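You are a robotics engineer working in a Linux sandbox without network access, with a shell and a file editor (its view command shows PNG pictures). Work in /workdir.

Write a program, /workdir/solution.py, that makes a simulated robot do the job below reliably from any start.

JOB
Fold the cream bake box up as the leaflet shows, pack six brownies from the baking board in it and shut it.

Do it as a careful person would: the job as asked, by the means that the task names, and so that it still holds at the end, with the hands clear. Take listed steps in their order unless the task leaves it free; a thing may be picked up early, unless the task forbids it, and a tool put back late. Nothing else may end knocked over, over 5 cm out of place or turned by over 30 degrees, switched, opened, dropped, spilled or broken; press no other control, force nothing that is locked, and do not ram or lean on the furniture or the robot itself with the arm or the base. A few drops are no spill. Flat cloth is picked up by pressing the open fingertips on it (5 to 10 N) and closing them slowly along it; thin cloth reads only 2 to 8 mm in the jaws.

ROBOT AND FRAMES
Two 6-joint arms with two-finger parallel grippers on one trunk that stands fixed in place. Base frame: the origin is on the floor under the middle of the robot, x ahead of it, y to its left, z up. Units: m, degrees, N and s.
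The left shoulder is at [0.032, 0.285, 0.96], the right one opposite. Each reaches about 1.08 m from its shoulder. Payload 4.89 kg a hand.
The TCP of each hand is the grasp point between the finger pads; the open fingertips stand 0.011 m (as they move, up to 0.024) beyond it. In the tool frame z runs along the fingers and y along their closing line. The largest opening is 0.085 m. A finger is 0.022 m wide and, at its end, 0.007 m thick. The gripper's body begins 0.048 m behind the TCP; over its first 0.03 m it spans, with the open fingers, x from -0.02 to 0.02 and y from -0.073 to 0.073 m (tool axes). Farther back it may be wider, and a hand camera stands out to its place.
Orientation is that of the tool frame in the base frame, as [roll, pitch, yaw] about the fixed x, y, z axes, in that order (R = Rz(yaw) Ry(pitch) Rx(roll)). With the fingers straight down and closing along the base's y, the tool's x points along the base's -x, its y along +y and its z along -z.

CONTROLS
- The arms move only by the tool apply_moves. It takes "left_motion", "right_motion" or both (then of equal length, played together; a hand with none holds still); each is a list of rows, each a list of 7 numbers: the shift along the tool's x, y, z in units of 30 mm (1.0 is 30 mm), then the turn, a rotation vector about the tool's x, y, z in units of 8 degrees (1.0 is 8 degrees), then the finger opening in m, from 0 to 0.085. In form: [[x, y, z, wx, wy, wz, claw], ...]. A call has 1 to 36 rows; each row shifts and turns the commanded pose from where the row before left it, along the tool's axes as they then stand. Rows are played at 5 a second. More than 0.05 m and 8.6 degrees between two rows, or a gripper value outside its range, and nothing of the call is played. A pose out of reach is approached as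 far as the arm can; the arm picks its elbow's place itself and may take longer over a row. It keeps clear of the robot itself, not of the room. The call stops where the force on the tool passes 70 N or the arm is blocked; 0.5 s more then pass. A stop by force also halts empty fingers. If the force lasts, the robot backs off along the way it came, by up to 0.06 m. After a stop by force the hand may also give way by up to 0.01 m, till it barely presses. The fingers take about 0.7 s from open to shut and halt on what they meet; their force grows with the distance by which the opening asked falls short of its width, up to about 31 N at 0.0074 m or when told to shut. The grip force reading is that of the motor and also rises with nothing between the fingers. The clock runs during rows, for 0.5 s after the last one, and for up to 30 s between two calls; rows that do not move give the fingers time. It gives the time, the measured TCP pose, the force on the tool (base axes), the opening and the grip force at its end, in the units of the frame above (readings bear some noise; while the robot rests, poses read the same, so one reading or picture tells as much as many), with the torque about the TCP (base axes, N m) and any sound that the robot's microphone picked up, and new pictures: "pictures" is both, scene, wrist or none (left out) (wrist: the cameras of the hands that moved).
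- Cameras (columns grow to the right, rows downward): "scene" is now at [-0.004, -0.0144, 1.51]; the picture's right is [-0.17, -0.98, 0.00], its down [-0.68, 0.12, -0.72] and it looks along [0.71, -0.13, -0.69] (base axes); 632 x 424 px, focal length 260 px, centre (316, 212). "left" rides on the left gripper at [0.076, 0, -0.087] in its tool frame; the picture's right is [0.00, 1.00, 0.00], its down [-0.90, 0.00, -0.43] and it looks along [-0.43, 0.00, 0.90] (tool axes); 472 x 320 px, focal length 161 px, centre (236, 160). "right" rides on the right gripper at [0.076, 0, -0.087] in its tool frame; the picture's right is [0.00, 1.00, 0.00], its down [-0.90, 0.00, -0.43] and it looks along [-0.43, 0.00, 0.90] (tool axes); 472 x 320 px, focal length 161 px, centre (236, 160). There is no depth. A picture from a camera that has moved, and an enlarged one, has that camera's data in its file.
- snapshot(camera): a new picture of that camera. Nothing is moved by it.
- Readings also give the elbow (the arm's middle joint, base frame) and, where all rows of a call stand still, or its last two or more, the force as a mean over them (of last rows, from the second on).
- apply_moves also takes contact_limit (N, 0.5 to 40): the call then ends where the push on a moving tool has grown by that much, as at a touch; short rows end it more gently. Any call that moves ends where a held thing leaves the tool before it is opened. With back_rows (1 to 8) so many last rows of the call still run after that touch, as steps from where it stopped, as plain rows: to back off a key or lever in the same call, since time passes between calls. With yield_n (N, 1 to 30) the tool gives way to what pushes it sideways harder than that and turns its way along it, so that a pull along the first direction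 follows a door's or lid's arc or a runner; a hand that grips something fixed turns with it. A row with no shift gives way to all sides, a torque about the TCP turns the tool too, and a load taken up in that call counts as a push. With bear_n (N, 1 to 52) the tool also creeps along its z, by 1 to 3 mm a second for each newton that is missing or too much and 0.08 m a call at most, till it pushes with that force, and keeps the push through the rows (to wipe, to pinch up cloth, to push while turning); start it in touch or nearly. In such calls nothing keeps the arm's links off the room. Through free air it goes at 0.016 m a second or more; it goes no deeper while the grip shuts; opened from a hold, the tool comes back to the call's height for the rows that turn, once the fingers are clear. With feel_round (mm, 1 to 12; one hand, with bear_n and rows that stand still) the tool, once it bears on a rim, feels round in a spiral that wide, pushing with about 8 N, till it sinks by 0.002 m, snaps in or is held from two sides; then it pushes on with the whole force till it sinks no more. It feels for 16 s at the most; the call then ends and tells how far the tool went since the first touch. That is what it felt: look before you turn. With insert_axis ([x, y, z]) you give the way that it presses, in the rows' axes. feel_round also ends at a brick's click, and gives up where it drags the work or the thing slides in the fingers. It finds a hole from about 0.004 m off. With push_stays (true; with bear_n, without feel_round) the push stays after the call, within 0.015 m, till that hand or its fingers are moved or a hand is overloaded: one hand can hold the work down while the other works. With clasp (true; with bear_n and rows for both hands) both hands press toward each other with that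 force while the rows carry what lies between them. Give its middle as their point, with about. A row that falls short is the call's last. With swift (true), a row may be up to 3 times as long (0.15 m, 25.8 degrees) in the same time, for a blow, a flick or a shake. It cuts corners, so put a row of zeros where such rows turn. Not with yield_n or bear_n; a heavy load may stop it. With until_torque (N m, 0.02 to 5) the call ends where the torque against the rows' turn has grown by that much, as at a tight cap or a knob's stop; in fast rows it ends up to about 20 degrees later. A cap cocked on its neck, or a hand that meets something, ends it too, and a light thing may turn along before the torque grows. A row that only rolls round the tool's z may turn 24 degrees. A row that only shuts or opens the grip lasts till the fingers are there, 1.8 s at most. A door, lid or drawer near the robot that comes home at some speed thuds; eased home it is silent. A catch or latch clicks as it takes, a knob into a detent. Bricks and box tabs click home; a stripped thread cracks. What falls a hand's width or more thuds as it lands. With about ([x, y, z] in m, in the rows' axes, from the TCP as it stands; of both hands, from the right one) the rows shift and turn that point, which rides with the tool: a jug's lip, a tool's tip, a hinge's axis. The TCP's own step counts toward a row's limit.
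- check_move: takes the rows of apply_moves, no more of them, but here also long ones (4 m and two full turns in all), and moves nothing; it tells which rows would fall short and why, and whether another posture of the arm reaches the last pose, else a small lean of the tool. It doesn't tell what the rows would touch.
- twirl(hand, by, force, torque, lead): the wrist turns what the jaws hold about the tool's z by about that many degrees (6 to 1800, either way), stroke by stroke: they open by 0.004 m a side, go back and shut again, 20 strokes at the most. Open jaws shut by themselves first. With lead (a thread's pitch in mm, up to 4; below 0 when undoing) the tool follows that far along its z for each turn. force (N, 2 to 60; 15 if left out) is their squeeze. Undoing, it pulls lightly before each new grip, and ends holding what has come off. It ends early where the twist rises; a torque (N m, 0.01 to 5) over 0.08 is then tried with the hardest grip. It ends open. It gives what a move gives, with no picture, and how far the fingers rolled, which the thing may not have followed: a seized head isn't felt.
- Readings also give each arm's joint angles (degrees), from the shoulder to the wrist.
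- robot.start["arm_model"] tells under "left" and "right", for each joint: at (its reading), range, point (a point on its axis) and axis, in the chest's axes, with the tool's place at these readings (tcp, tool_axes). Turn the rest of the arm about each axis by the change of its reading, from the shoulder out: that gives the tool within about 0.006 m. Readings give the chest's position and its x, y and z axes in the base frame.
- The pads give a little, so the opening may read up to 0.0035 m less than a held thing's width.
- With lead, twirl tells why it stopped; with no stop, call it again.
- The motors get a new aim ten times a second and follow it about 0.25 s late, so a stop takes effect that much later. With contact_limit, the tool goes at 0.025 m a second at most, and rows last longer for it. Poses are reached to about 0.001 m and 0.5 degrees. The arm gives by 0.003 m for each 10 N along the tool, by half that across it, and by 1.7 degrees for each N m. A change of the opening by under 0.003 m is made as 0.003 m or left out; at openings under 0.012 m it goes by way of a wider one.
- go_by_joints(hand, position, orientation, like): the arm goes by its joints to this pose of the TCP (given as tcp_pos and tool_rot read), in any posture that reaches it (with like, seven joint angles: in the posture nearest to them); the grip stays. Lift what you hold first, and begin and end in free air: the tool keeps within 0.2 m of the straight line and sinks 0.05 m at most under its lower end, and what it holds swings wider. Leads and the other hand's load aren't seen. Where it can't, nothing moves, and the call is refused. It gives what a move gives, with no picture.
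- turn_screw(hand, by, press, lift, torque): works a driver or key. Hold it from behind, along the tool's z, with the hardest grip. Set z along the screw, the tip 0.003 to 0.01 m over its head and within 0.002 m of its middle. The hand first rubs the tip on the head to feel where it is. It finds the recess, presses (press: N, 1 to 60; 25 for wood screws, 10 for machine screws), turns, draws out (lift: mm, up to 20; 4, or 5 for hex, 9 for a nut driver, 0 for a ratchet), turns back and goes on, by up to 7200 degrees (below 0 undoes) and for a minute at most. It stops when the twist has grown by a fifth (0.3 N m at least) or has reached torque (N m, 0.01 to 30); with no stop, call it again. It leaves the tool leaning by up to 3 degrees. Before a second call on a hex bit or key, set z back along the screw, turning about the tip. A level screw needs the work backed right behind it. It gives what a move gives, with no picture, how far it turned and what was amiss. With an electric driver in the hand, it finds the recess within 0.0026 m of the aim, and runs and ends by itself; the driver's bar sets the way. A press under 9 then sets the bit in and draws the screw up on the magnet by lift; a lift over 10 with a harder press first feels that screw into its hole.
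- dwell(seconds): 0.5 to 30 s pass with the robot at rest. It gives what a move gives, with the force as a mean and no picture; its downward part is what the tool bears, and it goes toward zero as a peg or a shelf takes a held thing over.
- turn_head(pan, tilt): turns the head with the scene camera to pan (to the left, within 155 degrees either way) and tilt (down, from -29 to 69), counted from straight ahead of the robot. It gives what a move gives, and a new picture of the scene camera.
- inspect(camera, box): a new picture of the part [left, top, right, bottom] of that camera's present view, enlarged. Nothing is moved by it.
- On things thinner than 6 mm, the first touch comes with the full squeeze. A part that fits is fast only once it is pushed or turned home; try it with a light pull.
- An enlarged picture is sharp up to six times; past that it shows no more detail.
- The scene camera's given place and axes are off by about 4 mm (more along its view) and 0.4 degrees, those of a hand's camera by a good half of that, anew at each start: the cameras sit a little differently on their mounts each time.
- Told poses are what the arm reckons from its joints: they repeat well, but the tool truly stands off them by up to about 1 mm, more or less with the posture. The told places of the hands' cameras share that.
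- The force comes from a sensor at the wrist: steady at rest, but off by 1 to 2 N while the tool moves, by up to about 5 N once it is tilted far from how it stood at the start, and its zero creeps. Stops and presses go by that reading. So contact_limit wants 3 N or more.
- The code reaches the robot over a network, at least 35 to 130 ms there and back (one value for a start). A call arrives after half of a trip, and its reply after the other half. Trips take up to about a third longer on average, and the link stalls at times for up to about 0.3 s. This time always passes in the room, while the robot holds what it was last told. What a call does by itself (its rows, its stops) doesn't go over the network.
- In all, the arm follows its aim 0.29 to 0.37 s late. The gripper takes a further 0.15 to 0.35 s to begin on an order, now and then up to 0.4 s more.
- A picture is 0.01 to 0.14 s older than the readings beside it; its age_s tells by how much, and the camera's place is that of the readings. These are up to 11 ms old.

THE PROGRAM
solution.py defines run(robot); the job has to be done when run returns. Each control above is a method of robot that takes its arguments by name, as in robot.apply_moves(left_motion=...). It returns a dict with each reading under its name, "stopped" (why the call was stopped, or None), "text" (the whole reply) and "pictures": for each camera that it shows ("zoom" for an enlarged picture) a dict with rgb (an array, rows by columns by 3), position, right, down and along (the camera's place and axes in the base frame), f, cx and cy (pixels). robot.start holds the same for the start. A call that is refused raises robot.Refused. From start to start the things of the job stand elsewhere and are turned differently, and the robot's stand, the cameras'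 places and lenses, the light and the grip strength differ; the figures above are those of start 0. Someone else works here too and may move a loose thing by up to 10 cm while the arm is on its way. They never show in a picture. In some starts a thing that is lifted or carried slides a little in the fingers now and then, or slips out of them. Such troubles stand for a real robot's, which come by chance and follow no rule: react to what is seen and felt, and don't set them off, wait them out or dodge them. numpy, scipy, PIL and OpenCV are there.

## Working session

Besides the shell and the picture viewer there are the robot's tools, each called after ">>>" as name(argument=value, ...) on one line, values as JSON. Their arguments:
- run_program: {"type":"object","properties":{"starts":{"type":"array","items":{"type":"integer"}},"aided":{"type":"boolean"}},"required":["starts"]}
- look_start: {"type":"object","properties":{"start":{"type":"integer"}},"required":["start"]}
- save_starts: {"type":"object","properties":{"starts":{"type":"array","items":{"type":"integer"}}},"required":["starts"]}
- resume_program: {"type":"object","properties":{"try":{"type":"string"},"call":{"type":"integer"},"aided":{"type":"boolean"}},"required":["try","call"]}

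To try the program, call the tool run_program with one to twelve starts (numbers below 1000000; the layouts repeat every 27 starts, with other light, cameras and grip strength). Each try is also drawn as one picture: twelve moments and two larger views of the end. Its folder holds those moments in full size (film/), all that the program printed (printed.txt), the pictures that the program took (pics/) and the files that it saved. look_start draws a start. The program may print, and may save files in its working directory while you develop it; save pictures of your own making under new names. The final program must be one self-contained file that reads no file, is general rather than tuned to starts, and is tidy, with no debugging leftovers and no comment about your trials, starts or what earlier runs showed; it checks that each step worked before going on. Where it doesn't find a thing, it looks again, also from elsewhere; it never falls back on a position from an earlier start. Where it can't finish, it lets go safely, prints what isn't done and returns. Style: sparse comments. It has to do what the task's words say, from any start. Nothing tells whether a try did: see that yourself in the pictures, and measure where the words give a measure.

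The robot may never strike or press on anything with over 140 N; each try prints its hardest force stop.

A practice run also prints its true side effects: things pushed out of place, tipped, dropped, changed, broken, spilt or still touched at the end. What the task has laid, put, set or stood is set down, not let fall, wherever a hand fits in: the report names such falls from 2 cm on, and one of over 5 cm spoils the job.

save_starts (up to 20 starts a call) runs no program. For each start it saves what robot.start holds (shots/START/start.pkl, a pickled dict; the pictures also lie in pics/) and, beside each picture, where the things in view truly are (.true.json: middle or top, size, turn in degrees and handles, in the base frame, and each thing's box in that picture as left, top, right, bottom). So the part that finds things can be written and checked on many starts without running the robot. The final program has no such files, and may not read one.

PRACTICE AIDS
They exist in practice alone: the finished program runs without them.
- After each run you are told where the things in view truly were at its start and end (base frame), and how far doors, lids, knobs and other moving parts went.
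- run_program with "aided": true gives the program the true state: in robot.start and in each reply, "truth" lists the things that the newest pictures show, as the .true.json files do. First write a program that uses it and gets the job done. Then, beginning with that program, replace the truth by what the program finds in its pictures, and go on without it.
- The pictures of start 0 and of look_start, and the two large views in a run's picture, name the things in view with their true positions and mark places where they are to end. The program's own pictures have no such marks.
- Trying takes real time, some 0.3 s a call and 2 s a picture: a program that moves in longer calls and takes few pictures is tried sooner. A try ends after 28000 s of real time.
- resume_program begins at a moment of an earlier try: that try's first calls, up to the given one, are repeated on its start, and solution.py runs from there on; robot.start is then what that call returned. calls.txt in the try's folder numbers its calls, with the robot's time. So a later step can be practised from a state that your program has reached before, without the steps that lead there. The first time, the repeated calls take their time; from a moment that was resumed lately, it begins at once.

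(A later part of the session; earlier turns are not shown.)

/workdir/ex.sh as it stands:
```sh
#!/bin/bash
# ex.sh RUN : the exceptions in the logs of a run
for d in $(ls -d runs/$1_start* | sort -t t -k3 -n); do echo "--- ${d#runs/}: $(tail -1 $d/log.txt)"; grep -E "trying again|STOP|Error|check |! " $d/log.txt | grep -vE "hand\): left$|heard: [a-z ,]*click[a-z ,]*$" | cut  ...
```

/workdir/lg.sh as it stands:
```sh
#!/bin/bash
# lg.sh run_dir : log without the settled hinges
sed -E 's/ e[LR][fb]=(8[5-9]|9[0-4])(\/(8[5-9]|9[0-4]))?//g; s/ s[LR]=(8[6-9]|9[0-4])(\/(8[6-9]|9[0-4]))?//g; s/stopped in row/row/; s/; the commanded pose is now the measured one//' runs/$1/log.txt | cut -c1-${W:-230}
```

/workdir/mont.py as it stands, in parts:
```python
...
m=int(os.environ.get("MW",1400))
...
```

>>> run_program(starts=[10,20,13,15,16,18,19,21,23,24,25,26], aided=true)

```text
start 10: the program ran to its end; ended at 849 s after 419 calls; force stops 0; side effects: none; picture: runs/044_start10/film.png
truly, at the start (base frame, m): cream bake box middle [0.778, 0.179, 0.741], turned -2.0 degrees; brownie middle [0.963, -0.199, 0.761], turned -10.0 degrees; cream bake box inside top [0.778, 0.181, 0.743], turned -2.0 degrees; brownie middle [0.898, -0.107, 0.761], turned -8.0 degrees; brownie middle [0.974, -0.117, 0.761], turned -4.0 degrees; brownie middle [0.952, -0.281, 0.761], turned -12.0 degrees; brownie middle [0.877, -0.271, 0.761], turned -8.0 degrees; brownie middle [0.887, -0.189, 0.761], turned -7.0 degrees; cream bake box left back ear middle [0.671, 0.3, 0.741], turned to 0.0 degrees (shut 90.0, open 0.0); cream bake box left side middle [0.666, 0.183, 0.741], turned to -0.0 degrees (shut 90.0, open 0.0); cream bake box left lid wing middle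 [0.685, 0.415, 0.741], turned to 0.0 degrees (shut 90.0, open 0.0); cream bake box back wall middle [0.783, 0.296, 0.741], turned to -0.0 degrees (shut 90.0, open 0.0); cream bake box left front ear middle [0.662, 0.066, 0.741], turned to -0.0 degrees (shut 90.0, open 0.0); cream bake box lid middle [0.787, 0.408, 0.741], turned to 0.0 degrees (shut 90.0, open 0.0); cream bake box front wall middle [0.774, 0.062, 0.741], turned to -0.0 degrees (shut 90.0, open 0.0); cream bake box wall top middle [0.773, 0.033, 0.741], turned to -0.0 degrees (shut 90.0, open 0.0)
truly, at the end (base frame, m): cream bake box middle [0.787, 0.066, 0.741], turned 94.0 degrees
truly, parts that move: cream bake box left back ear turns from 90 (shut) to 0 (open) degrees: 0 at the start, -44.7 to 89.7 on the way, 89.7 at the end; cream bake box left side turns from 90 (shut) to 0 (open) degrees: -0 at the start, -0 to 151 on the way, 89.5 at the end; cream bake box left lid wing turns from 90 (shut) to 0 (open) degrees: 0 at the start, 0 to 91.4 on the way, 87.9 at the end; cream bake box back wall turns from 90 (shut) to 0 (open) degrees: -0 at the start, -0.1 to 90.2 on the way, 90.2 at the end; cream bake box left front ear turns from 90 (shut) to 0 (open) degrees: -0 at the start, -44.8 to 90 on the way, 89.6 at the end; cream bake box lid turns from 90 (shut) to 0 (open) degrees: 0 at the start, -0.9 to 91.7 on the way, 91.7 at the end; cream bake box front wall turns from 90 (shut) to 0 (open) degrees: -0 at the start, -0.1 to 90.5 on the way, 89.4 at the end; cream bake box wall top turns from 90 (shut) to 0 (open) degrees: -0 at the start, -0 to 88.8 on the way, 88.8 at the end

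start 20: the program ran to its end; ended at 508 s after 297 calls; force stops 0; side effects: none; picture: runs/044_start20/film.png
truly, at the start (base frame, m): cream bake box middle [0.795, 0.206, 0.741], turned -11.0 degrees; brownie middle [0.856, -0.061, 0.761], turned -45.0 degrees; cream bake box inside top [0.796, 0.207, 0.743], turned -11.0 degrees; brownie middle [0.798, -0.12, 0.761], turned -44.0 degrees; brownie middle [0.852, -0.173, 0.761], turned -47.0 degrees; brownie middle [0.794, -0.233, 0.761], turned -49.0 degrees; brownie middle [0.91, -0.114, 0.761], turned -42.0 degrees; brownie middle [0.74, -0.179, 0.761], turned -45.0 degrees; cream bake box left back ear middle [0.708, 0.342, 0.741], turned to 0.0 degrees (shut 90.0, open 0.0); cream bake box left side middle [0.685, 0.228, 0.741], turned to 0.0 degrees (shut 90.0, open 0.0); cream bake box back wall middle [0.818, 0.321, 0.741], turned to -0.0 degrees (shut 90.0, open 0.0); cream bake box left lid wing middle [0.741, 0.454, 0.741], turned to 0.0 degrees (shut 90.0, open 0.0); cream bake box lid middle [0.84, 0.43, 0.741], turned to 0.0 degrees (shut 90.0, open 0.0); cream bake box left front ear middle [0.663, 0.112, 0.741], turned to -0.0 degrees (shut 90.0, open 0.0); cream bake box right back ear middle [0.928, 0.298, 0.741], turned to 0.0 degrees (shut 90.0, open 0.0); cream bake box front wall middle [0.772, 0.091, 0.741], turned to -0.0 degrees (shut 90.0, open 0.0)
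truly, at the end (base frame, m): cream bake box middle [0.86, 0.239, 0.742], turned 89.0 degrees; brownie middle [0.856, -0.061, 0.761], turned -45.0 degrees; cream bake box inside top [0.858, 0.239, 0.743], turned 89.0 degrees; brownie middle [0.798, -0.12, 0.761], turned -44.0 degrees; brownie middle [0.852, -0.173, 0.761], turned -47.0 degrees; brownie middle [0.794, -0.233, 0.761], turned -49.0 degrees; brownie middle [0.91, -0.114, 0.761], turned -42.0 degrees; brownie middle [0.74, -0.179, 0.761], turned -45.0 degrees; cream bake box right lid wing middle [0.628, 0.339, 0.755], turned to 41.2 degrees (shut 90.0, open 0.0); cream bake box lid flap middle [0.543, 0.242, 0.763], turned to 87.0 degrees (shut 90.0, open 0.0)
truly, parts that move: cream bake box left back ear turns from 90 (shut) to 0 (open) degrees: 0 at the start, -50.1 to 87.8 on the way, 87.7 at the end; cream bake box left side turns from 90 (shut) to 0 (open) degrees: 0 at the start, 0 to 152.6 on the way, 90.4 at the end; cream bake box back wall turns from 90 (shut) to 0 (open) degrees: -0 at the start, -0.2 to 0.3 on the way, -0 at the end; cream bake box left lid wing turns from 90 (shut) to 0 (open) degrees: 0 at the start, 0 to 39.3 on the way, 39.3 at the end; cream bake box lid turns from 90 (shut) to 0 (open) degrees: 0 at the start, 0 to 0.2 on the way, 0 at the end; cream bake box left front ear turns from 90 (shut) to 0 (open) degrees: -0 at the start, -50.1 to 90.2 on the way, 89.6 at the end; cream bake box right back ear turns from 90 (shut) to 0 (open) degrees: 0 at the start, -55.2 to 88.7 on the way, 88.4 at the end; cream bake box front wall turns from 90 (shut) to 0 (open) degrees: -0 at the start, -0.1 to 90.5 on the way, 89.5 at the end

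start 13: the program ran to its end; ended at 847 s after 417 calls; force stops 0; side effects: none; picture: runs/044_start13/film.png
truly, at the start (base frame, m): cream bake box middle [0.785, 0.199, 0.741], turned -15.0 degrees; brownie middle [0.836, -0.15, 0.761], turned -48.0 degrees; cream bake box inside top [0.786, 0.2, 0.743], turned -15.0 degrees; brownie middle [0.723, -0.153, 0.761], turned -46.0 degrees; brownie middle [0.895, -0.092, 0.761], turned -43.0 degrees; brownie middle [0.776, -0.208, 0.761], turned -50.0 degrees; brownie middle [0.783, -0.095, 0.761], turned -46.0 degrees; brownie middle [0.842, -0.037, 0.761], turned -46.0 degrees; cream bake box left back ear middle [0.707, 0.341, 0.741], turned to 0.0 degrees (shut 90.0, open 0.0); cream bake box left side middle [0.677, 0.228, 0.741], turned to 0.0 degrees (shut 90.0, open 0.0); cream bake box back wall middle [0.816, 0.312, 0.741], turned to -0.0 degrees (shut 90.0, open 0.0); cream bake box left lid wing middle [0.747, 0.45, 0.741], turned to 0.0 degrees (shut 90.0, open 0.0); cream bake box left front ear middle [0.647, 0.114, 0.741], turned to -0.0 degrees (shut 90.0, open 0.0); cream bake box lid middle [0.845, 0.42, 0.741], turned to 0.0 degrees (shut 90.0, open 0.0); cream bake box front wall middle [0.755, 0.085, 0.741], turned to -0.0 degrees (shut 90.0, open 0.0); cream bake box right back ear middle [0.924, 0.283, 0.741], turned to 0.0 degrees (shut 90.0, open 0.0)
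truly, at the end (base frame, m): 
truly, parts that move: cream bake box left back ear turns from 90 (shut) to 0 (open) degrees: 0 at the start, -42.1 to 90 on the way, 90 at the end; cream bake box left side turns from 90 (shut) to 0 (open) degrees: 0 at the start, 0 to 150.5 on the way, 89.8 at the end; cream bake box back wall turns from 90 (shut) to 0 (open) degrees: -0 at the start, -0.3 to 90.5 on the way, 90.5 at the end; cream bake box left lid wing turns from 90 (shut) to 0 (open) degrees: 0 at the start, 0 to 89.1 on the way, 87.9 at the end; cream bake box left front ear turns from 90 (shut) to 0 (open) degrees: -0 at the start, -42.1 to 90 on the way, 89.6 at the end; cream bake box lid turns from 90 (shut) to 0 (open) degrees: 0 at the start, -0.7 to 91.7 on the way, 91.7 at the end; cream bake box front wall turns from 90 (shut) to 0 (open) degrees: -0 at the start, -0 to 90.5 on the way, 89.4 at the end; cream bake box right back ear turns from 90 (shut) to 0 (open) degrees: 0 at the start, -45.6 to 89.2 on the way, 89.2 at the end

start 15: the program crashed; ended at 120 s after 67 calls; force stops 0; side effects: none; picture: runs/044_start15/film.png
truly, at the start (base frame, m): cream bake box middle [0.799, 0.138, 0.741], turned 4.0 degrees; brownie middle [0.85, -0.237, 0.761], turned 106.0 degrees; cream bake box inside top [0.799, 0.14, 0.743], turned 4.0 degrees; brownie middle [0.93, -0.219, 0.761], turned 101.0 degrees; brownie middle [1.028, -0.274, 0.761], turned 103.0 degrees; brownie middle [0.948, -0.293, 0.761], turned 103.0 degrees; brownie middle [0.867, -0.312, 0.761], turned 103.0 degrees; brownie middle [1.011, -0.2, 0.761], turned 98.0 degrees; cream bake box left side middle [0.687, 0.13, 0.741], turned to 0.0 degrees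 (shut 90.0, open 0.0); cream bake box left front ear middle [0.696, 0.013, 0.741], turned to -0.0 degrees (shut 90.0, open 0.0); cream bake box left back ear middle [0.679, 0.246, 0.741], turned to 0.0 degrees (shut 90.0, open 0.0); cream bake box front wall middle [0.808, 0.021, 0.741], turned to -0.0 degrees (shut 90.0, open 0.0); cream bake box back wall middle [0.79, 0.255, 0.741], turned to -0.0 degrees (shut 90.0, open 0.0); cream bake box wall top middle [0.81, -0.007, 0.741], turned to -0.0 degrees (shut 90.0, open 0.0); cream bake box inner wall middle [0.812, -0.036, 0.741], turned to 0.0 degrees (shut 90.0, open 0.0); cream bake box left lid wing middle [0.68, 0.363, 0.741], turned to 0.0 degrees (shut 90.0, open 0.0)
truly, at the end (base frame, m): cream bake box middle [0.63, 0.039, 0.742], turned -90.0 degrees; brownie middle [0.85, -0.237, 0.761], turned 106.0 degrees; cream bake box inside top [0.632, 0.039, 0.743], turned -90.0 degrees; brownie middle [0.93, -0.219, 0.761], turned 101.0 degrees; brownie middle [1.028, -0.274, 0.761], turned 103.0 degrees; brownie middle [0.948, -0.293, 0.761], turned 103.0 degrees; brownie middle [0.867, -0.312, 0.761], turned 103.0 degrees; brownie middle [1.011, -0.2, 0.761], turned 98.0 degrees; cream bake box left side middle [0.63, 0.127, 0.767], turned to 87.5 degrees (shut 90.0, open 0.0); cream bake box left back ear middle [0.745, 0.138, 0.767], turned to -23.4 degrees (shut 90.0, open 0.0); cream bake box left front ear middle [0.515, 0.139, 0.766], turned to -23.4 degrees (shut 90.0, open 0.0); cream bake box back wall middle [0.748, 0.04, 0.742], turned to -0.1 degrees (shut 90.0, open 0.0); cream bake box front wall middle [0.513, 0.039, 0.741], turned to -0.1 degrees (shut 90.0, open 0.0); cream bake box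 wall top middle [0.484, 0.039, 0.741], turned to 0.0 degrees (shut 90.0, open 0.0); cream bake box inner wall middle [0.456, 0.039, 0.741], turned to 0.0 degrees (shut 90.0, open 0.0); cream bake box right side middle [0.63, -0.073, 0.742], turned to 0.0 degrees (shut 90.0, open 0.0)
truly, parts that move: cream bake box left side turns from 90 (shut) to 0 (open) degrees: 0 at the start, 0 to 151.3 on the way, 87.5 at the end; cream bake box left front ear turns from 90 (shut) to 0 (open) degrees: -0 at the start, -45.6 to -0 on the way, -23.4 at the end; cream bake box left back ear turns from 90 (shut) to 0 (open) degrees: 0 at the start, -45.5 to 0 on the way, -23.4 at the end; cream bake box front wall turns from 90 (shut) to 0 (open) degrees: -0 at the start, -0.1 to 0.1 on the way, -0.1 at the end; cream bake box back wall turns from 90 (shut) to 0 (open) degrees: -0 at the start, -0.1 to 0.1 on the way, -0.1 at the end; cream bake box wall top turns from 90 (shut) to 0 (open) degrees: -0 at the start, -0 to -0 on the way, 0 at the end; cream bake box inner wall turns from 90 (shut) to 0 (open) degrees: 0 at the start, 0 to 0 on the way, 0 at the end; cream bake box left lid wing turns from 90 (shut) to 0 (open) degrees: 0 at the start, 0 to 0 on the way, 0 at the end
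 exception, another exception occurred:

Traceback (most recent call last):
  File "solution.py", line 1798, in run
    try: getattr(j,name)()
         ~~~~~~~~~~~~~~~^^
  File "solution.py", line 1361, in fold_sides
    self.move_box(15, -90, [self.can_fold(ways, TRAY_PIN) for ways in folds])
    ~~~~~~~~~~~~~^^^^^^^^^^^^^^^^^^^^^^^^^^^^^^^^^^^^^^^^^^^^^^^^^^^^^^^^^^^^
  File "solution.py", line 1317, in move_box
    self.repeat('moving the box', lambda: apart(self.box, at_frame(self.box, goal)) < 12, lambda _: self.carry(goal))
    ~~~~~~~~~~~^^^^^^^^^^^^^^^^^^^^^^^^^^^^^^^^^^^^^^^^^^^^^^^^^^^^^^^^^^^^^^^^^^^^^^^^^^^^^^^^^^^^^^^^^^^^^^^^^^^^^^
  File "solution.py", line 1711, in repeat
    def repeat(j,what,done,step,tries=4): return _rep(j,what,done,step,TRIES or tries)
                                                 ~~~~^^^^^^^^^^^^^^^^^^^^^^^^^^^^^^^^^
  File "solution.py", line 1098, in repeat
    self.let_go()
    ~~~~~~~~~~~^^
  File "solution.py", line 1047, in let_go
    self.park()
    ~~~~~~~~~^^
  File "solution.py", line 1004, in park
    self.hands.go({hand: [self.raised(aim[hand]), REST[hand].opened(aim[hand].gap)] for hand in hands})
    ~~~~~~~~~~~~~^^^^^^^^^^^^^^^^^^^^^^^^^^^^^^^^^^^^^^^^^^^^^^^^^^^^^^^^^^^^^^^^^^^^^^^^^^^^^^^^^^^^^^
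  File "solution.py", line 1718, in go
    try: return _go(h,paths,guard)
                ~~~^^^^^^^^^^^^^^^
  File "solution.py", line 698, in go
    raise Trouble(why or 'a pose was out of reach')
<run_path>.Trouble: a pose was out of reach

During handling of the above exception, another exception occurred:

Traceback (most recent call last):
  File "solution.py", line 1802, in run
    elif LETGO: j.let_go()
                ~~~~~~~~^^
  File "solution.py", line 1047, in let_go
    self.park()
    ~~~~~~~~~^^
  File "solution.py", line 1004, in park
    self.hands.go({hand: [self.raised(aim[hand]), REST[hand].opened(aim[hand].gap)] for hand in hands})
    ~~~~~~~~~~~~~^^^^^^^^^^^^^^^^^^^^^^^^^^^^^^^^^^^^^^^^^^^^^^^^^^^^^^^^^^^^^^^^^^^^^^^^^^^^^^^^^^^^^^
  File "solution.py", line 1718, in go
    try: return _go(h,paths,guard)
                ~~~^^^^^^^^^^^^^^^
  File "solution.py", line 698, in go
    raise Trouble(why or 'a pose was out of reach')
<run_path>.Trouble: a pose was out of reach

start 16: the program ran to its end; ended at 905 s after 431 calls; force stops 0; side effects: none; picture: runs/044_start16/film.png
truly, at the start (base frame, m): cream bake box middle [0.862, 0.22, 0.741], turned 22.0 degrees; brownie middle [0.799, -0.146, 0.761], turned 159.0 degrees; cream bake box inside top [0.862, 0.222, 0.743], turned 22.0 degrees; brownie middle [0.843, -0.249, 0.761], turned 161.0 degrees; brownie middle [0.871, -0.171, 0.761], turned 161.0 degrees; brownie middle [0.898, -0.092, 0.761], turned 161.0 degrees; brownie middle [0.772, -0.224, 0.761], turned 164.0 degrees; brownie middle [0.826, -0.067, 0.761], turned 156.0 degrees; cream bake box left back ear middle [0.715, 0.286, 0.741], turned to 0.0 degrees (shut 90.0, open 0.0); cream bake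 box left lid wing middle [0.68, 0.397, 0.741], turned to 0.0 degrees (shut 90.0, open 0.0); cream bake box left side middle [0.759, 0.178, 0.741], turned to 0.0 degrees (shut 90.0, open 0.0); cream bake box back wall middle [0.818, 0.329, 0.741], turned to -0.0 degrees (shut 90.0, open 0.0); cream bake box lid middle [0.776, 0.433, 0.741], turned to 0.0 degrees (shut 90.0, open 0.0); cream bake box left front ear middle [0.803, 0.069, 0.741], turned to -0.0 degrees (shut 90.0, open 0.0); cream bake box lid flap middle [0.735, 0.532, 0.741], turned to 0.0 degrees (shut 90.0, open 0.0); cream bake box right back ear middle [0.922, 0.371, 0.741], turned to 0.0 degrees (shut 90.0, open 0.0)
truly, at the end (base frame, m): cream bake box middle [0.742, 0.099, 0.741], turned 91.0 degrees
truly, parts that move: cream bake box left back ear turns from 90 (shut) to 0 (open) degrees: 0 at the start, -47.8 to 89.8 on the way, 89.8 at the end; cream bake box left lid wing turns from 90 (shut) to 0 (open) degrees: 0 at the start, 0 to 93 on the way, 87.9 at the end; cream bake box left side turns from 90 (shut) to 0 (open) degrees: 0 at the start, 0 to 152 on the way, 89.8 at the end; cream bake box back wall turns from 90 (shut) to 0 (open) degrees: -0 at the start, -0.3 to 90.3 on the way, 90.3 at the end; cream bake box lid turns from 90 (shut) to 0 (open) degrees: 0 at the start, -0.8 to 91.7 on the way, 91.7 at the end; cream bake box left front ear turns from 90 (shut) to 0 (open) degrees: -0 at the start, -47.9 to 91.3 on the way, 89.6 at the end; cream bake box lid flap turns from 90 (shut) to 0 (open) degrees: 0 at the start, 0 to 152.5 on the way, 90.8 at the end; cream bake box right back ear turns from 90 (shut) to 0 (open) degrees: 0 at the start, -51.8 to 89.3 on the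 way, 89.3 at the end

start 18: the program ran to its end; ended at 831 s after 407 calls; force stops 0; side effects: none; picture: runs/044_start18/film.png
truly, at the start (base frame, m): cream bake box middle [0.849, 0.12, 0.741], turned 19.0 degrees; brownie middle [0.743, -0.136, 0.761], turned 66.0 degrees; cream bake box inside top [0.848, 0.121, 0.743], turned 19.0 degrees; brownie middle [0.891, -0.21, 0.761], turned 59.0 degrees; brownie middle [0.857, -0.278, 0.761], turned 63.0 degrees; brownie middle [0.709, -0.204, 0.761], turned 63.0 degrees; brownie middle [0.817, -0.173, 0.761], turned 61.0 degrees; brownie middle [0.783, -0.241, 0.761], turned 63.0 degrees; cream bake box left back ear middle [0.705, 0.194, 0.741], turned to 0.0 degrees (shut 90.0, open 0.0); cream bake box left side middle [0.743, 0.083, 0.741], turned to 0.0 degrees (shut 90.0, open 0.0); cream bake box left lid wing middle [0.677, 0.306, 0.741], turned to 0.0 degrees (shut 90.0, open 0.0); baking board middle [0.8, -0.207, 0.745], turned 63.0 degrees; cream bake box left front ear middle [0.781, -0.028, 0.741], turned to -0.0 degrees (shut 90.0, open 0.0); cream bake box back wall middle [0.811, 0.231, 0.741], turned to -0.0 degrees (shut 90.0, open 0.0); cream bake box lid middle [0.774, 0.337, 0.741], turned to 0.0 degrees (shut 90.0, open 0.0)
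truly, at the end (base frame, m): cream bake box middle [0.744, 0.035, 0.741], turned 95.0 degrees
truly, parts that move: cream bake box left back ear turns from 90 (shut) to 0 (open) degrees: 0 at the start, -31.1 to 90 on the way, 90 at the end; cream bake box left side turns from 90 (shut) to 0 (open) degrees: 0 at the start, 0 to 145.8 on the way, 89.5 at the end; cream bake box left lid wing turns from 90 (shut) to 0 (open) degrees: 0 at the start, 0 to 87.9 on the way, 87.9 at the end; cream bake box left front ear turns from 90 (shut) to 0 (open) degrees: -0 at the start, -31.1 to 91.9 on the way, 89.6 at the end; cream bake box back wall turns from 90 (shut) to 0 (open) degrees: -0 at the start, -0 to 90.5 on the way, 90.5 at the end; cream bake box lid turns from 90 (shut) to 0 (open) degrees: 0 at the start, -0.9 to 91.7 on the way, 91.7 at the end; cream bake box lid flap turns from 90 (shut) to 0 (open) degrees: 0 at the start, 0 to 148.6 on the way, 89 at the end; cream bake box right lid wing turns from 90 (shut) to 0 (open) degrees: 0 at the start, 0 to 96 on the way, 87.9 at the end

start 19: the program ran to its end; ended at 835 s after 418 calls; force stops 0; side effects: none; picture: runs/044_start19/film.png
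truly, at the start (base frame, m): cream bake box middle [0.783, 0.102, 0.741], turned -32.0 degrees; brownie middle [0.882, -0.22, 0.761], turned -15.0 degrees; cream bake box inside top [0.784, 0.104, 0.743], turned -32.0 degrees; brownie middle [0.81, -0.196, 0.761], turned -19.0 degrees; brownie middle [0.83, -0.378, 0.761], turned -23.0 degrees; brownie middle [0.784, -0.275, 0.761], turned -18.0 degrees; brownie middle [0.856, -0.299, 0.761], turned -21.0 degrees; brownie middle [0.758, -0.353, 0.761], turned -19.0 degrees; cream bake box left front ear middle [0.626, 0.063, 0.741], turned to -0.0 degrees (shut 90.0, open 0.0); cream bake box left side middle [0.688, 0.162, 0.741], turned to 0.0 degrees (shut 90.0, open 0.0); cream bake box left back ear middle [0.75, 0.261, 0.741], turned to 0.0 degrees (shut 90.0, open 0.0); cream bake box front wall middle [0.721, 0.003, 0.741], turned to -0.0 degrees (shut 90.0, open 0.0); cream bake box wall top middle [0.705, -0.021, 0.741], turned to -0.0 degrees (shut 90.0, open 0.0); cream bake box inner wall middle [0.69, -0.045, 0.741], turned to 0.0 degrees (shut 90.0, open 0.0)
truly, at the end (base frame, m): 
truly, parts that move: cream bake box left front ear turns from 90 (shut) to 0 (open) degrees: -0 at the start, -48.9 to 90 on the way, 89.6 at the end; cream bake box left side turns from 90 (shut) to 0 (open) degrees: 0 at the start, 0 to 152.2 on the way, 89.8 at the end; cream bake box left back ear turns from 90 (shut) to 0 (open) degrees: 0 at the start, -48.8 to 90 on the way, 90 at the end; cream bake box front wall turns from 90 (shut) to 0 (open) degrees: -0 at the start, -0.1 to 90.5 on the way, 89.4 at the end; cream bake box wall top turns from 90 (shut) to 0 (open) degrees: -0 at the start, -0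 to 90.2 on the way, 90.1 at the end; cream bake box inner wall turns from 90 (shut) to 0 (open) degrees: 0 at the start, 0 to 111.1 on the way, 89.1 at the end; cream bake box lid turns from 90 (shut) to 0 (open) degrees: 0 at the start, -0.8 to 91.7 on the way, 91.7 at the end; cream bake box back wall turns from 90 (shut) to 0 (open) degrees: -0 at the start, -0.1 to 90.5 on the way, 90.5 at the end

start 21: the program ran to its end; ended at 888 s after 448 calls; force stops 0; side effects: none; picture: runs/044_start21/film.png
truly, at the start (base frame, m): cream bake box middle [0.841, 0.202, 0.741], turned 15.0 degrees; brownie middle [0.831, -0.245, 0.761], turned -87.0 degrees; cream bake box inside top [0.84, 0.203, 0.743], turned 15.0 degrees; brownie middle [0.748, -0.252, 0.761], turned -90.0 degrees; brownie middle [0.913, -0.238, 0.761], turned -82.0 degrees; brownie middle [0.742, -0.176, 0.761], turned -85.0 degrees; brownie middle [0.907, -0.162, 0.761], turned -85.0 degrees; brownie middle [0.824, -0.169, 0.761], turned -85.0 degrees; cream bake box left side middle [0.733, 0.173, 0.741], turned to 0.0 degrees (shut 90.0, open 0.0); cream bake box left back ear middle [0.703, 0.286, 0.741], turned to 0.0 degrees (shut 90.0, open 0.0); cream bake box left front ear middle [0.763, 0.059, 0.741], turned to -0.0 degrees (shut 90.0, open 0.0); cream bake box left lid wing middle [0.682, 0.4, 0.741], turned to 0.0 degrees (shut 90.0, open 0.0); cream bake box back wall middle [0.811, 0.315, 0.741], turned to -0.0 degrees (shut 90.0, open 0.0); cream bake box front wall middle [0.871, 0.088, 0.741], turned to -0.0 degrees (shut 90.0, open 0.0); cream bake box wall top middle [0.879, 0.061, 0.741], turned to -0.0 degrees (shut 90.0, open 0.0); baking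 board middle [0.828, -0.207, 0.745], turned -85.0 degrees
truly, at the end (base frame, m): cream bake box middle [0.739, 0.037, 0.741], turned 93.0 degrees
truly, parts that move: cream bake box left side turns from 90 (shut) to 0 (open) degrees: 0 at the start, 0 to 150.6 on the way, 89.9 at the end; cream bake box left back ear turns from 90 (shut) to 0 (open) degrees: 0 at the start, -42.6 to 89.9 on the way, 89.9 at the end; cream bake box left front ear turns from 90 (shut) to 0 (open) degrees: -0 at the start, -42.6 to 90 on the way, 89.6 at the end; cream bake box left lid wing turns from 90 (shut) to 0 (open) degrees: 0 at the start, 0 to 91.9 on the way, 88 at the end; cream bake box back wall turns from 90 (shut) to 0 (open) degrees: -0 at the start, -0.4 to 90.4 on the way, 90.4 at the end; cream bake box front wall turns from 90 (shut) to 0 (open) degrees: -0 at the start, -0.1 to 90.5 on the way, 89.4 at the end; cream bake box wall top turns from 90 (shut) to 0 (open) degrees: -0 at the start, -0 to 92 on the way, 91.9 at the end; cream bake box lid flap turns from 90 (shut) to 0 (open) degrees: 0 at the start, 0 to 149.6 on the way, 90.5 at the end

start 23: the program ran to its end; ended at 862 s after 415 calls; force stops 0; side effects: none; picture: runs/044_start23/film.png
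truly, at the start (base frame, m): cream bake box middle [0.838, 0.167, 0.741], turned 7.0 degrees; brownie middle [0.911, -0.211, 0.761], turned 145.0 degrees; cream bake box inside top [0.837, 0.169, 0.743], turned 7.0 degrees; brownie middle [0.849, -0.167, 0.761], turned 140.0 degrees; brownie middle [0.801, -0.235, 0.761], turned 143.0 degrees; brownie middle [0.754, -0.303, 0.761], turned 148.0 degrees; brownie middle [0.864, -0.279, 0.761], turned 145.0 degrees; brownie middle [0.816, -0.347, 0.761], turned 145.0 degrees; cream bake box left side middle [0.726, 0.153, 0.741], turned to 0.0 degrees (shut 90.0, open 0.0); cream bake box left back ear middle [0.712, 0.269, 0.741], turned to 0.0 degrees (shut 90.0, open 0.0); cream bake box left front ear middle [0.741, 0.037, 0.741], turned to -0.0 degrees (shut 90.0, open 0.0); cream bake box back wall middle [0.823, 0.284, 0.741], turned to -0.0 degrees (shut 90.0, open 0.0); cream bake box front wall middle [0.852, 0.051, 0.741], turned to -0.0 degrees (shut 90.0, open 0.0); cream bake box left lid wing middle [0.707, 0.385, 0.741], turned to 0.0 degrees (shut 90.0, open 0.0); cream bake box wall top middle [0.856, 0.022, 0.741], turned to -0.0 degrees (shut 90.0, open 0.0); baking board middle [0.832, -0.257, 0.745], turned 145.0 degrees
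truly, at the end (base frame, m): cream bake box middle [0.742, 0.039, 0.741], turned 92.0 degrees
truly, parts that move: cream bake box left side turns from 90 (shut) to 0 (open) degrees: 0 at the start, 0 to 149 on the way, 89.5 at the end; cream bake box left back ear turns from 90 (shut) to 0 (open) degrees: 0 at the start, -36.5 to 89.9 on the way, 89.9 at the end; cream bake box left front ear turns from 90 (shut) to 0 (open) degrees: -0 at the start, -36.5 to 90 on the way, 89.6 at the end; cream bake box back wall turns from 90 (shut) to 0 (open) degrees: -0 at the start, -0.7 to 90.4 on the way, 90.4 at the end; cream bake box front wall turns from 90 (shut) to 0 (open) degrees: -0 at the start, -0.1 to 90.5 on the way, 89.4 at the end; cream bake box left lid wing turns from 90 (shut) to 0 (open) degrees: 0 at the start, 0 to 88.5 on the way, 87.9 at the end; cream bake box wall top turns from 90 (shut) to 0 (open) degrees: -0 at the start, -0 to 92.8 on the way, 91 at the end; cream bake box lid flap turns from 90 (shut) to 0 (open) degrees: 0 at the start, 0 to 151.8 on the way, 91.4 at the end

start 24: the program ran to its end; ended at 884 s after 425 calls; force stops 0; side effects: none; picture: runs/044_start24/film.png
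truly, at the start (base frame, m): cream bake box middle [0.845, 0.084, 0.741], turned -10.0 degrees; brownie middle [0.834, -0.331, 0.761], turned -24.0 degrees; cream bake box inside top [0.845, 0.086, 0.743], turned -10.0 degrees; brownie middle [0.869, -0.255, 0.761], turned -25.0 degrees; brownie middle [0.904, -0.362, 0.761], turned -27.0 degrees; brownie middle [0.8, -0.406, 0.761], turned -25.0 degrees; brownie middle [0.869, -0.438, 0.761], turned -29.0 degrees; brownie middle [0.938, -0.287, 0.761], turned -21.0 degrees; cream bake box left front ear middle [0.715, -0.013, 0.741], turned to -0.0 degrees (shut 90.0, open 0.0); cream bake box left side middle [0.734, 0.103, 0.741], turned to 0.0 degrees (shut 90.0, open 0.0); cream bake box left back ear middle [0.754, 0.218, 0.741], turned to 0.0 degrees (shut 90.0, open 0.0); baking board middle [0.869, -0.347, 0.745], turned -25.0 degrees; cream bake box front wall middle [0.825, -0.032, 0.741], turned to -0.0 degrees (shut 90.0, open 0.0); cream bake box wall top middle [0.821, -0.06, 0.741], turned to -0.0 degrees (shut 90.0, open 0.0); cream bake box inner wall middle [0.816, -0.088, 0.741], turned to 0.0 degrees (shut 90.0, open 0.0)
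truly, at the end (base frame, m): 
truly, parts that move: cream bake box left front ear turns from 90 (shut) to 0 (open) degrees: -0 at the start, -37.1 to 91.8 on the way, 89.6 at the end; cream bake box left side turns from 90 (shut) to 0 (open) degrees: 0 at the start, 0 to 149.2 on the way, 89.9 at the end; cream bake box left back ear turns from 90 (shut) to 0 (open) degrees: 0 at the start, -37 to 90 on the way, 90 at the end; cream bake box front wall turns from 90 (shut) to 0 (open) degrees: -0 at the start, -0.1 to 90.4 on the way, 89.5 at the end; cream bake box wall top turns from 90 (shut) to 0 (open) degrees: -0 at the start, -0 to 97.6 on the way, 92.7 at the end; cream bake box inner wall turns from 90 (shut) to 0 (open) degrees: 0 at the start, 0 to 101.7 on the way, 86.5 at the end; cream bake box lid turns from 90 (shut) to 0 (open) degrees: 0 at the start, -0.8 to 91.4 on the way, 91.4 at the end; cream bake box right lid wing turns from 90 (shut) to 0 (open) degrees: 0 at the start, 0 to 92.2 on the way, 87.9 at the end

start 25: the program crashed; ended at 120 s after 68 calls; force stops 0; side effects: none; picture: runs/044_start25/film.png
truly, at the start (base frame, m): cream bake box middle [0.807, 0.108, 0.741], turned 15.0 degrees; brownie middle [0.867, -0.229, 0.761], turned -23.0 degrees; cream bake box inside top [0.807, 0.11, 0.743], turned 15.0 degrees; brownie middle [0.834, -0.306, 0.761], turned -23.0 degrees; brownie middle [0.904, -0.335, 0.761], turned -28.0 degrees; brownie middle [0.937, -0.259, 0.761], turned -25.0 degrees; brownie middle [0.899, -0.153, 0.761], turned -23.0 degrees; brownie middle [0.969, -0.182, 0.761], turned -20.0 degrees; cream bake box left back ear middle [0.668, 0.191, 0.741], turned to 0.0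 degrees (shut 90.0, open 0.0); cream bake box left side middle [0.699, 0.079, 0.741], turned to 0.0 degrees (shut 90.0, open 0.0); cream bake box left lid wing middle [0.647, 0.306, 0.741], turned to 0.0 degrees (shut 90.0, open 0.0); cream bake box left front ear middle [0.73, -0.035, 0.741], turned to -0.0 degrees (shut 90.0, open 0.0); cream bake box back wall middle [0.776, 0.221, 0.741], turned to -0.0 degrees (shut 90.0, open 0.0); cream bake box lid middle [0.746, 0.329, 0.741], turned to 0.0 degrees (shut 90.0, open 0.0); baking board middle [0.902, -0.244, 0.745], turned -23.0 degrees; cream bake box front wall middle [0.838, -0.005, 0.741], turned to -0.0 degrees (shut 90.0, open 0.0)
truly, at the end (base frame, m): cream bake box middle [0.629, 0.061, 0.742], turned -90.0 degrees; brownie middle [0.867, -0.229, 0.761], turned -23.0 degrees; cream bake box inside top [0.631, 0.061, 0.743], turned -90.0 degrees; brownie middle [0.834, -0.306, 0.761], turned -23.0 degrees; brownie middle [0.904, -0.335, 0.761], turned -28.0 degrees; brownie middle [0.937, -0.259, 0.761], turned -25.0 degrees; brownie middle [0.899, -0.153, 0.761], turned -23.0 degrees; brownie middle [0.969, -0.182, 0.761], turned -20.0 degrees; cream bake box left side middle [0.629, 0.149, 0.767], turned to 88.4 degrees (shut 90.0, open 0.0); cream bake box left back ear middle [0.743, 0.161, 0.767], turned to -27.6 degrees (shut 90.0, open 0.0); cream bake box left front ear middle [0.515, 0.163, 0.767], turned to -27.6 degrees (shut 90.0, open 0.0); cream bake box back wall middle [0.746, 0.061, 0.742], turned to -0.0 degrees (shut 90.0, open 0.0); cream bake box front wall middle [0.512, 0.062, 0.741], turned to -0.1 degrees (shut 90.0, open 0.0); cream bake box wall top middle [0.483, 0.062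, 0.741], turned to 0.0 degrees (shut 90.0, open 0.0); cream bake box inner wall middle [0.454, 0.062, 0.741], turned to 0.0 degrees (shut 90.0, open 0.0); cream bake box right side middle [0.628, -0.051, 0.742], turned to 0.0 degrees (shut 90.0, open 0.0)
truly, parts that move: cream bake box left back ear turns from 90 (shut) to 0 (open) degrees: 0 at the start, -53 to 0 on the way, -27.6 at the end; cream bake box left side turns from 90 (shut) to 0 (open) degrees: 0 at the start, 0 to 153.4 on the way, 88.4 at the end; cream bake box left lid wing turns from 90 (shut) to 0 (open) degrees: 0 at the start, 0 to 0 on the way, 0 at the end; cream bake box left front ear turns from 90 (shut) to 0 (open) degrees: -0 at the start, -53 to -0 on the way, -27.6 at the end; cream bake box back wall turns from 90 (shut) to 0 (open) degrees: -0 at the start, -0 to 0.1 on the way, -0 at the end; cream bake box lid turns from 90 (shut) to 0 (open) degrees: 0 at the start, 0 to 0 on the way, -0 at the end; cream bake box front wall turns from 90 (shut) to 0 (open) degrees: -0 at the start, -0.1 to -0 on the way, -0.1 at the end; cream bake box lid flap turns from 90 (shut) to 0 (open) degrees: 0 at the start, 0 to 0 on the way, 0 at the end
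 exception, another exception occurred:

Traceback (most recent call last):
  File "solution.py", line 1798, in run
    try: getattr(j,name)()
         ~~~~~~~~~~~~~~~^^
  File "solution.py", line 1361, in fold_sides
    self.move_box(15, -90, [self.can_fold(ways, TRAY_PIN) for ways in folds])
    ~~~~~~~~~~~~~^^^^^^^^^^^^^^^^^^^^^^^^^^^^^^^^^^^^^^^^^^^^^^^^^^^^^^^^^^^^
  File "solution.py", line 1317, in move_box
    self.repeat('moving the box', lambda: apart(self.box, at_frame(self.box, goal)) < 12, lambda _: self.carry(goal))
    ~~~~~~~~~~~^^^^^^^^^^^^^^^^^^^^^^^^^^^^^^^^^^^^^^^^^^^^^^^^^^^^^^^^^^^^^^^^^^^^^^^^^^^^^^^^^^^^^^^^^^^^^^^^^^^^^^
  File "solution.py", line 1711, in repeat
    def repeat(j,what,done,step,tries=4): return _rep(j,what,done,step,TRIES or tries)
                                                 ~~~~^^^^^^^^^^^^^^^^^^^^^^^^^^^^^^^^^
  File "solution.py", line 1098, in repeat
    self.let_go()
    ~~~~~~~~~~~^^
  File "solution.py", line 1047, in let_go
    self.park()
    ~~~~~~~~~^^
  File "solution.py", line 1004, in park
    self.hands.go({hand: [self.raised(aim[hand]), REST[hand].opened(aim[hand].gap)] for hand in hands})
    ~~~~~~~~~~~~~^^^^^^^^^^^^^^^^^^^^^^^^^^^^^^^^^^^^^^^^^^^^^^^^^^^^^^^^^^^^^^^^^^^^^^^^^^^^^^^^^^^^^^
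  File "solution.py", line 1718, in go
    try: return _go(h,paths,guard)
                ~~~^^^^^^^^^^^^^^^
  File "solution.py", line 698, in go
    raise Trouble(why or 'a pose was out of reach')
<run_path>.Trouble: a pose was out of reach

During handling of the above exception, another exception occurred:

Traceback (most recent call last):
  File "solution.py", line 1802, in run
    elif LETGO: j.let_go()
                ~~~~~~~~^^
  File "solution.py", line 1047, in let_go
    self.park()
    ~~~~~~~~~^^
  File "solution.py", line 1004, in park
    self.hands.go({hand: [self.raised(aim[hand]), REST[hand].opened(aim[hand].gap)] for hand in hands})
    ~~~~~~~~~~~~~^^^^^^^^^^^^^^^^^^^^^^^^^^^^^^^^^^^^^^^^^^^^^^^^^^^^^^^^^^^^^^^^^^^^^^^^^^^^^^^^^^^^^^
  File "solution.py", line 1718, in go
    try: return _go(h,paths,guard)
                ~~~^^^^^^^^^^^^^^^
  File "solution.py", line 698, in go
    raise Trouble(why or 'a pose was out of reach')
<run_path>.Trouble: a pose was out of reach

start 26: the program ran to its end; ended at 908 s after 440 calls; force stops 0; side effects: none; picture: runs/044_start26/film.png
truly, at the start (base frame, m): cream bake box middle [0.813, 0.204, 0.741], turned 25.0 degrees; brownie middle [0.911, -0.138, 0.761], turned -94.0 degrees; cream bake box inside top [0.812, 0.206, 0.743], turned 25.0 degrees; brownie middle [0.921, -0.062, 0.761], turned -97.0 degrees; brownie middle [0.838, -0.052, 0.761], turned -97.0 degrees; brownie middle [0.756, -0.041, 0.761], turned -98.0 degrees; brownie middle [0.829, -0.127, 0.761], turned -99.0 degrees; brownie middle [0.746, -0.116, 0.761], turned -102.0 degrees; cream bake box left back ear middle [0.662, 0.263, 0.741], turned to 0.0 degrees (shut 90.0, open 0.0); cream bake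 box left lid wing middle [0.622, 0.372, 0.741], turned to 0.0 degrees (shut 90.0, open 0.0); cream bake box back wall middle [0.763, 0.31, 0.741], turned to -0.0 degrees (shut 90.0, open 0.0); cream bake box lid middle [0.716, 0.412, 0.741], turned to 0.0 degrees (shut 90.0, open 0.0); cream bake box left side middle [0.711, 0.157, 0.741], turned to 0.0 degrees (shut 90.0, open 0.0); cream bake box lid flap middle [0.67, 0.509, 0.741], turned to 0.0 degrees (shut 90.0, open 0.0); cream bake box right back ear middle [0.865, 0.357, 0.741], turned to 0.0 degrees (shut 90.0, open 0.0); cream bake box right lid wing middle [0.807, 0.458, 0.741], turned to 0.0 degrees (shut 90.0, open 0.0)
truly, at the end (base frame, m): cream bake box middle [0.739, 0.12, 0.741], turned 92.0 degrees
truly, parts that move: cream bake box left back ear turns from 90 (shut) to 0 (open) degrees: 0 at the start, -48 to 90 on the way, 90 at the end; cream bake box left lid wing turns from 90 (shut) to 0 (open) degrees: 0 at the start, 0 to 91.3 on the way, 87.9 at the end; cream bake box back wall turns from 90 (shut) to 0 (open) degrees: -0 at the start, -0.3 to 90.5 on the way, 90.5 at the end; cream bake box lid turns from 90 (shut) to 0 (open) degrees: 0 at the start, -0.7 to 85.5 on the way, 85.5 at the end; cream bake box left side turns from 90 (shut) to 0 (open) degrees: 0 at the start, 0 to 152 on the way, 89.8 at the end; cream bake box lid flap turns from 90 (shut) to 0 (open) degrees: 0 at the start, 0 to 146.5 on the way, 93.7 at the end; cream bake box right back ear turns from 90 (shut) to 0 (open) degrees: 0 at the start, -53.9 to 89.3 on the way, 89.3 at the end; cream bake box right lid wing turns from 90 (shut) to 0 (open) degrees: 0 at the start, 0 to 95.2 on the way, 87.4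 at the end
```

```bash
cd /workdir; N=5 W=210 bash ex.sh 044
```

```text
--- 044_start10: == end #419 t=849 real=1420
packing: the brownie is not where it was; trying again
--- 044_start13: == end #417 t=847 real=1408
   #266 ! stopped in row 7 (right hand): the force on the tool changed by as much as was asked; the commanded pose now lies on the row's line, as far along as the tool got
--- 044_start15:    #67 ! left hand out of reach, approached as far as the arm can: row 2 (row 2: joint 6 at its end (1 is at the shoulder); short by 0.021 m and 8.0 degrees) | {'l': [13.1, 29.3, 0.0, 96.5, 125.7, 90.0, -175.4], 'r': [-38.6, -2.3, 0.0, 110.5, 108.4, 90.1, -38.6]}
   #65 ! left hand out of reach, approached as far as the arm can: row 3 (row 3: joint 6 at its end (1 is at the shoulder); short by 0.02 m and 7.0 degrees) | {'l': [13.1, 29.4, 0.0, 96.4, 125.8, 90.0, -175.4],
moving the box: a pose was out of reach; trying again
   #66 ! left hand out of reach, approached as far as the arm can: row 2 (row 2: joint 6 at its end (1 is at the shoulder); short by 0.021 m and 8.0 degrees) | {'l': [13.1, 29.4, 0.0, 96.4, 125.7, 90.0, -175.4]
STOP fold_sides Trouble('a pose was out of reach')
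   #67 ! left hand out of reach, approached as far as the arm can: row 2 (row 2: joint 6 at its end (1 is at the shoulder); short by 0.021 m and 8.0 degrees) | {'l': [13.1, 29.3, 0.0, 96.5, 125.7, 90.0, -175.4]
--- 044_start16: == end #431 t=905 real=1428
packing: the brownie is not in the fingers; trying again
--- 044_start18: == end #407 t=831 real=1359
--- 044_start19: == end #418 t=835 real=1387
packing: the brownie is not where it was; trying again
--- 044_start20: == end #297 t=508 real=782
   #222 check right hand would fall short: row 11, 12, 13, 14, 15, 16, 17, 18, 19, 20, 21, 22, 23, 24, 25, 26, 27, 28, 29, 30, 31, 32, 33, 34 (row 11: the arm would meet the other arm;
   #223 check right hand would fall short: row 12, 13, 14, 15, 16, 17, 18, 19, 20, 21, 22, 23, 24, 25, 26, 27, 28, 29, 30, 31, 32, 33, 34 (row 12: the arm would meet the other arm; sho
   #224 check right hand would fall short: row 12, 13, 14, 15, 16, 17, 18, 19, 20, 21, 22, 23, 24, 25, 26, 27, 28, 29, 30, 31, 32, 33 (row 12: the arm would meet the other arm; short b
   #225 check right hand would fall short: row 11, 12, 13, 14, 15, 16, 17, 18, 19, 20, 21, 22, 23, 24, 25, 26, 27, 28, 29, 30, 31, 32, 33, 34, 35 (row 11: the arm would meet the other 
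   #226 check right hand would fall short: row 11, 12, 13, 14, 15, 16, 17, 18, 19, 20, 21, 22, 23, 24, 25, 26, 27, 28, 29, 30, 31, 32, 33, 34 (row 11: the arm would meet the other arm;
--- 044_start21: == end #448 t=888 real=1435
packing: the brownie is not in the fingers; trying again
packing: the brownie is not in the fingers; trying again
--- 044_start23: == end #415 t=862 real=1408
--- 044_start24: == end #425 t=884 real=1402
packing: the brownie is not in the fingers; trying again
--- 044_start25:    #68 ! left hand out of reach, approached as far as the arm can: row 2 (row 2: joint 6 at its end (1 is at the shoulder); short by 0.021 m and 8.0 degrees) | {'l': [11.9, 28.6, 0.0, 97.8, 126.4, 90.5, -175.1], 'r': [-38.5, -2.1, 0.0, 110.4, 108.4, 90.2, -38.1]}
   #66 ! left hand out of reach, approached as far as the arm can: row 3 (row 3: joint 6 at its end (1 is at the shoulder); short by 0.023 m and 9.0 degrees) | {'l': [11.9, 28.8, 0.0, 97.7, 126.4, 90.5, -175.1]
moving the box: a pose was out of reach; trying again
   #67 ! left hand out of reach, approached as far as the arm can: row 2 (row 2: joint 6 at its end (1 is at the shoulder); short by 0.021 m and 8.0 degrees) | {'l': [11.9, 28.8, 0.0, 97.7, 126.4, 90.5, -175.1]
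STOP fold_sides Trouble('a pose was out of reach')
   #68 ! left hand out of reach, approached as far as the arm can: row 2 (row 2: joint 6 at its end (1 is at the shoulder); short by 0.021 m and 8.0 degrees) | {'l': [11.9, 28.6, 0.0, 97.8, 126.4, 90.5, -175.1]
--- 044_start26: == end #440 t=908 real=1483
   #298 ! stopped in row 7 (right hand): the force on the tool changed by as much as was asked; the commanded pose now lies on the row's line, as far along as the tool got
   #391 ! stopped in row 7 (right hand): the force on the tool changed by as much as was asked; the commanded pose now lies on the row's line, as far along as the tool got
```

```bash
cd /workdir && W=200 bash lg.sh 044_start26 | sed -n '/== 7/,$p' | grep -v " here "; ls runs/044_start26 runs/044_start26/film; ls runs/044_start26/pics | tail -8
```

```text
== 7 pack #242 t=536 real=860
   #243 ! row 2 (left hand): left
  #257 t=567 look  sup=0.94 back=22 lid=-1 flap=90 wL=42 wR=40/41
  #261 t=568 out=6 in  true 
  #266 hover_over d=(-3.4,-0.6,0) sup=0.85 err=(-0.4,0.4,z0,-0)
  #271 pack_one d=(0.7,2.8,0) sup=0.77 err=(2.4,3.7,z0,-0)
  #279 t=598 out=5 in (32,-52)0 true (33,-50)
  #284 hover_over d=(-5.3,-5.2,-1) sup=0.72 err=(-0.8,-3.0,z0,-1)
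  #289 hover_over d=(-0.1,0.8,1) sup=0.69 err=(-0.9,-2.1,z0,0)
   #293 ! row 3 (right hand): left
  #295 pack_one d=(-6.3,-3.3,0) sup=0.51 err=(-5.8,-4.5,z12,-0)
   #298 ! row 7 (right hand): the force on the tool changed by as much as was asked; the commanded pose now lies on the row's line, as far along as the tool got
  #303 t=633 out=4 in (32,-52)0 (-32,-52)0 true (-31,-58)
  #308 hover_over d=(1.1,-0.2,0) sup=0.93 err=(62.8,18.2,z0,14)
  #313 pack_one d=(-2.3,-0.1,0) sup=0.53 err=(1.0,-1.4,z1,-0)
  #321 t=662 out=3 in (32,-52)0 (-32,-52)0 (28,2)-90 true (-31,-58) (29,5)
  #326 hover_over d=(-4.1,-0.8,0) sup=0.87 err=(82.4,-10.7,z0,3)
  #331 pack_one d=(-1.7,4.9,0) sup=0.73 err=(1.8,4.1,z1,1)
  #339 t=692 out=3 in (32,-52)0 (-32,-52)0 (28,2)-90 (-32,-1)0 true (-31,-58) (-32,3)
  #344 hover_over d=(-4.2,-0.0,-1) sup=0.87 err=(-0.4,-0.0,z0,-0)
   #348 ! row 7 (right hand): left
  #350 pack_one d=(1.4,1.7,-0) sup=0.44 err=(-47.1,0.2,z64,-0)
  #358 t=720 out=3 in (32,-52)0 (-32,-52)0 (28,2)-90 (-32,-1)0 true (-31,-58) (-32,3)
  #363 hover_over d=(-3.4,1.1,-0) sup=0.74 err=(0.4,0.6,z0,-0)
   #367 ! row 1 (right hand): left
  #369 pack_one d=(1.4,4.4,0) sup=0.71 err=(1.9,3.0,z-2,-0)
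  #377 t=749 out=1 in (32,-52)0 (-32,-52)0 (28,2)-90 (-32,-1)0 (-32,51)0 true (-31,-58) (-32,53)
  #382 hover_over d=(-2.9,-0.1,1) sup=0.87 err=(0.3,0.2,z0,1)
   #386 ! row 5 (right hand): left
  #388 pack_one d=(-5.7,-2.2,0) sup=0.58 err=(-2.0,-2.7,z6,-0)
   #391 ! row 7 (right hand): the force on the tool changed by as much as was asked; the commanded pose now lies on the row's line, as far along as the tool got
  #396 t=778 out=0 in (32,-52)0 (-32,-52)0 (28,2)-90 (-32,-1)0 (-32,51)0 (32,58)0 true (-31,-58) (33,57)
== 8 shut #396 t=778 real=1202
  #410 t=817 look e=(-0.2,-0.9,0.3) sup=0.88 back=38/39 lid=-0 flap=90 wL=42 wR=41
   #411 ! row 2 (left hand): left
  #422 t=854 look  sup=0.91 back=92 lid=59 flap=91 wL=77 wR=95
  #440 t=908 look e=(0.3,2.1,0.1) sup=0.84 back=93 lid=81/86 flap=68/94 wL=78/88 wR=95
== end #440 t=908 real=1483
runs/044_start26:
calls.txt
dump.pkl
film
film.png
log.txt
packed_261.png
packed_279.png
packed_303.png
packed_321.png
packed_339.png
packed_358.png
packed_377.png
packed_396.png
pics
printed.txt
solution.py
states.txt

runs/044_start26/film:
00_0s.png
01_33s.png
02_77s.png
03_112s.png
04_167s.png
05_244s.png
06_378s.png
07_526s.png
08_599s.png
09_662s.png
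10_778s.png
11_908s.png
465_zoom.json
465_zoom.png
469_zoom.json
469_zoom.png
482_right.json
482_right.png
484_zoom.json
484_zoom.png
```

```bash
cd /workdir && cat mont.py; python3 - <<'EOF'
import cv2,numpy as np
d='runs/044_start26/'
fs=[d+'packed_303.png',d+'packed_396.png',d+'pics/482_right.png',d+'pics/484_zoom.png']
ims=[cv2.resize(cv2.imread(f),(600,440)) for f in fs]
cv2.imwrite('pics/m.png',np.vstack([np.hstack(ims[:2]),np.hstack(ims[2:])]))
EOF
```

```text
#!/usr/bin/env python3
import sys,glob
from PIL import Image,ImageDraw
out=sys.argv[1]; cols=int(sys.argv[2]); fs=sys.argv[3:]
ims=[Image.open(f).convert('RGB') for f in fs]
w=max(i.width for i in ims);h=max(i.height for i in ims)
W=Image.new('RGB',(w*cols,h*((len(fs)+cols-1)//cols)))
d=ImageDraw.Draw(W)
for i,(f,im) in enumerate(zip(fs,ims)):
    W.paste(im,(w*(i%cols),h*(i//cols))); d.text((w*(i%cols)+3,h*(i//cols)+3),f.split('/')[-1][:-4],fill=(0,255,255))
import os
m=int(os.environ.get("MW",1400))
if W.width>m: W=W.resize((m,W.height*m//W.width),Image.LANCZOS)
W.save(out)
```

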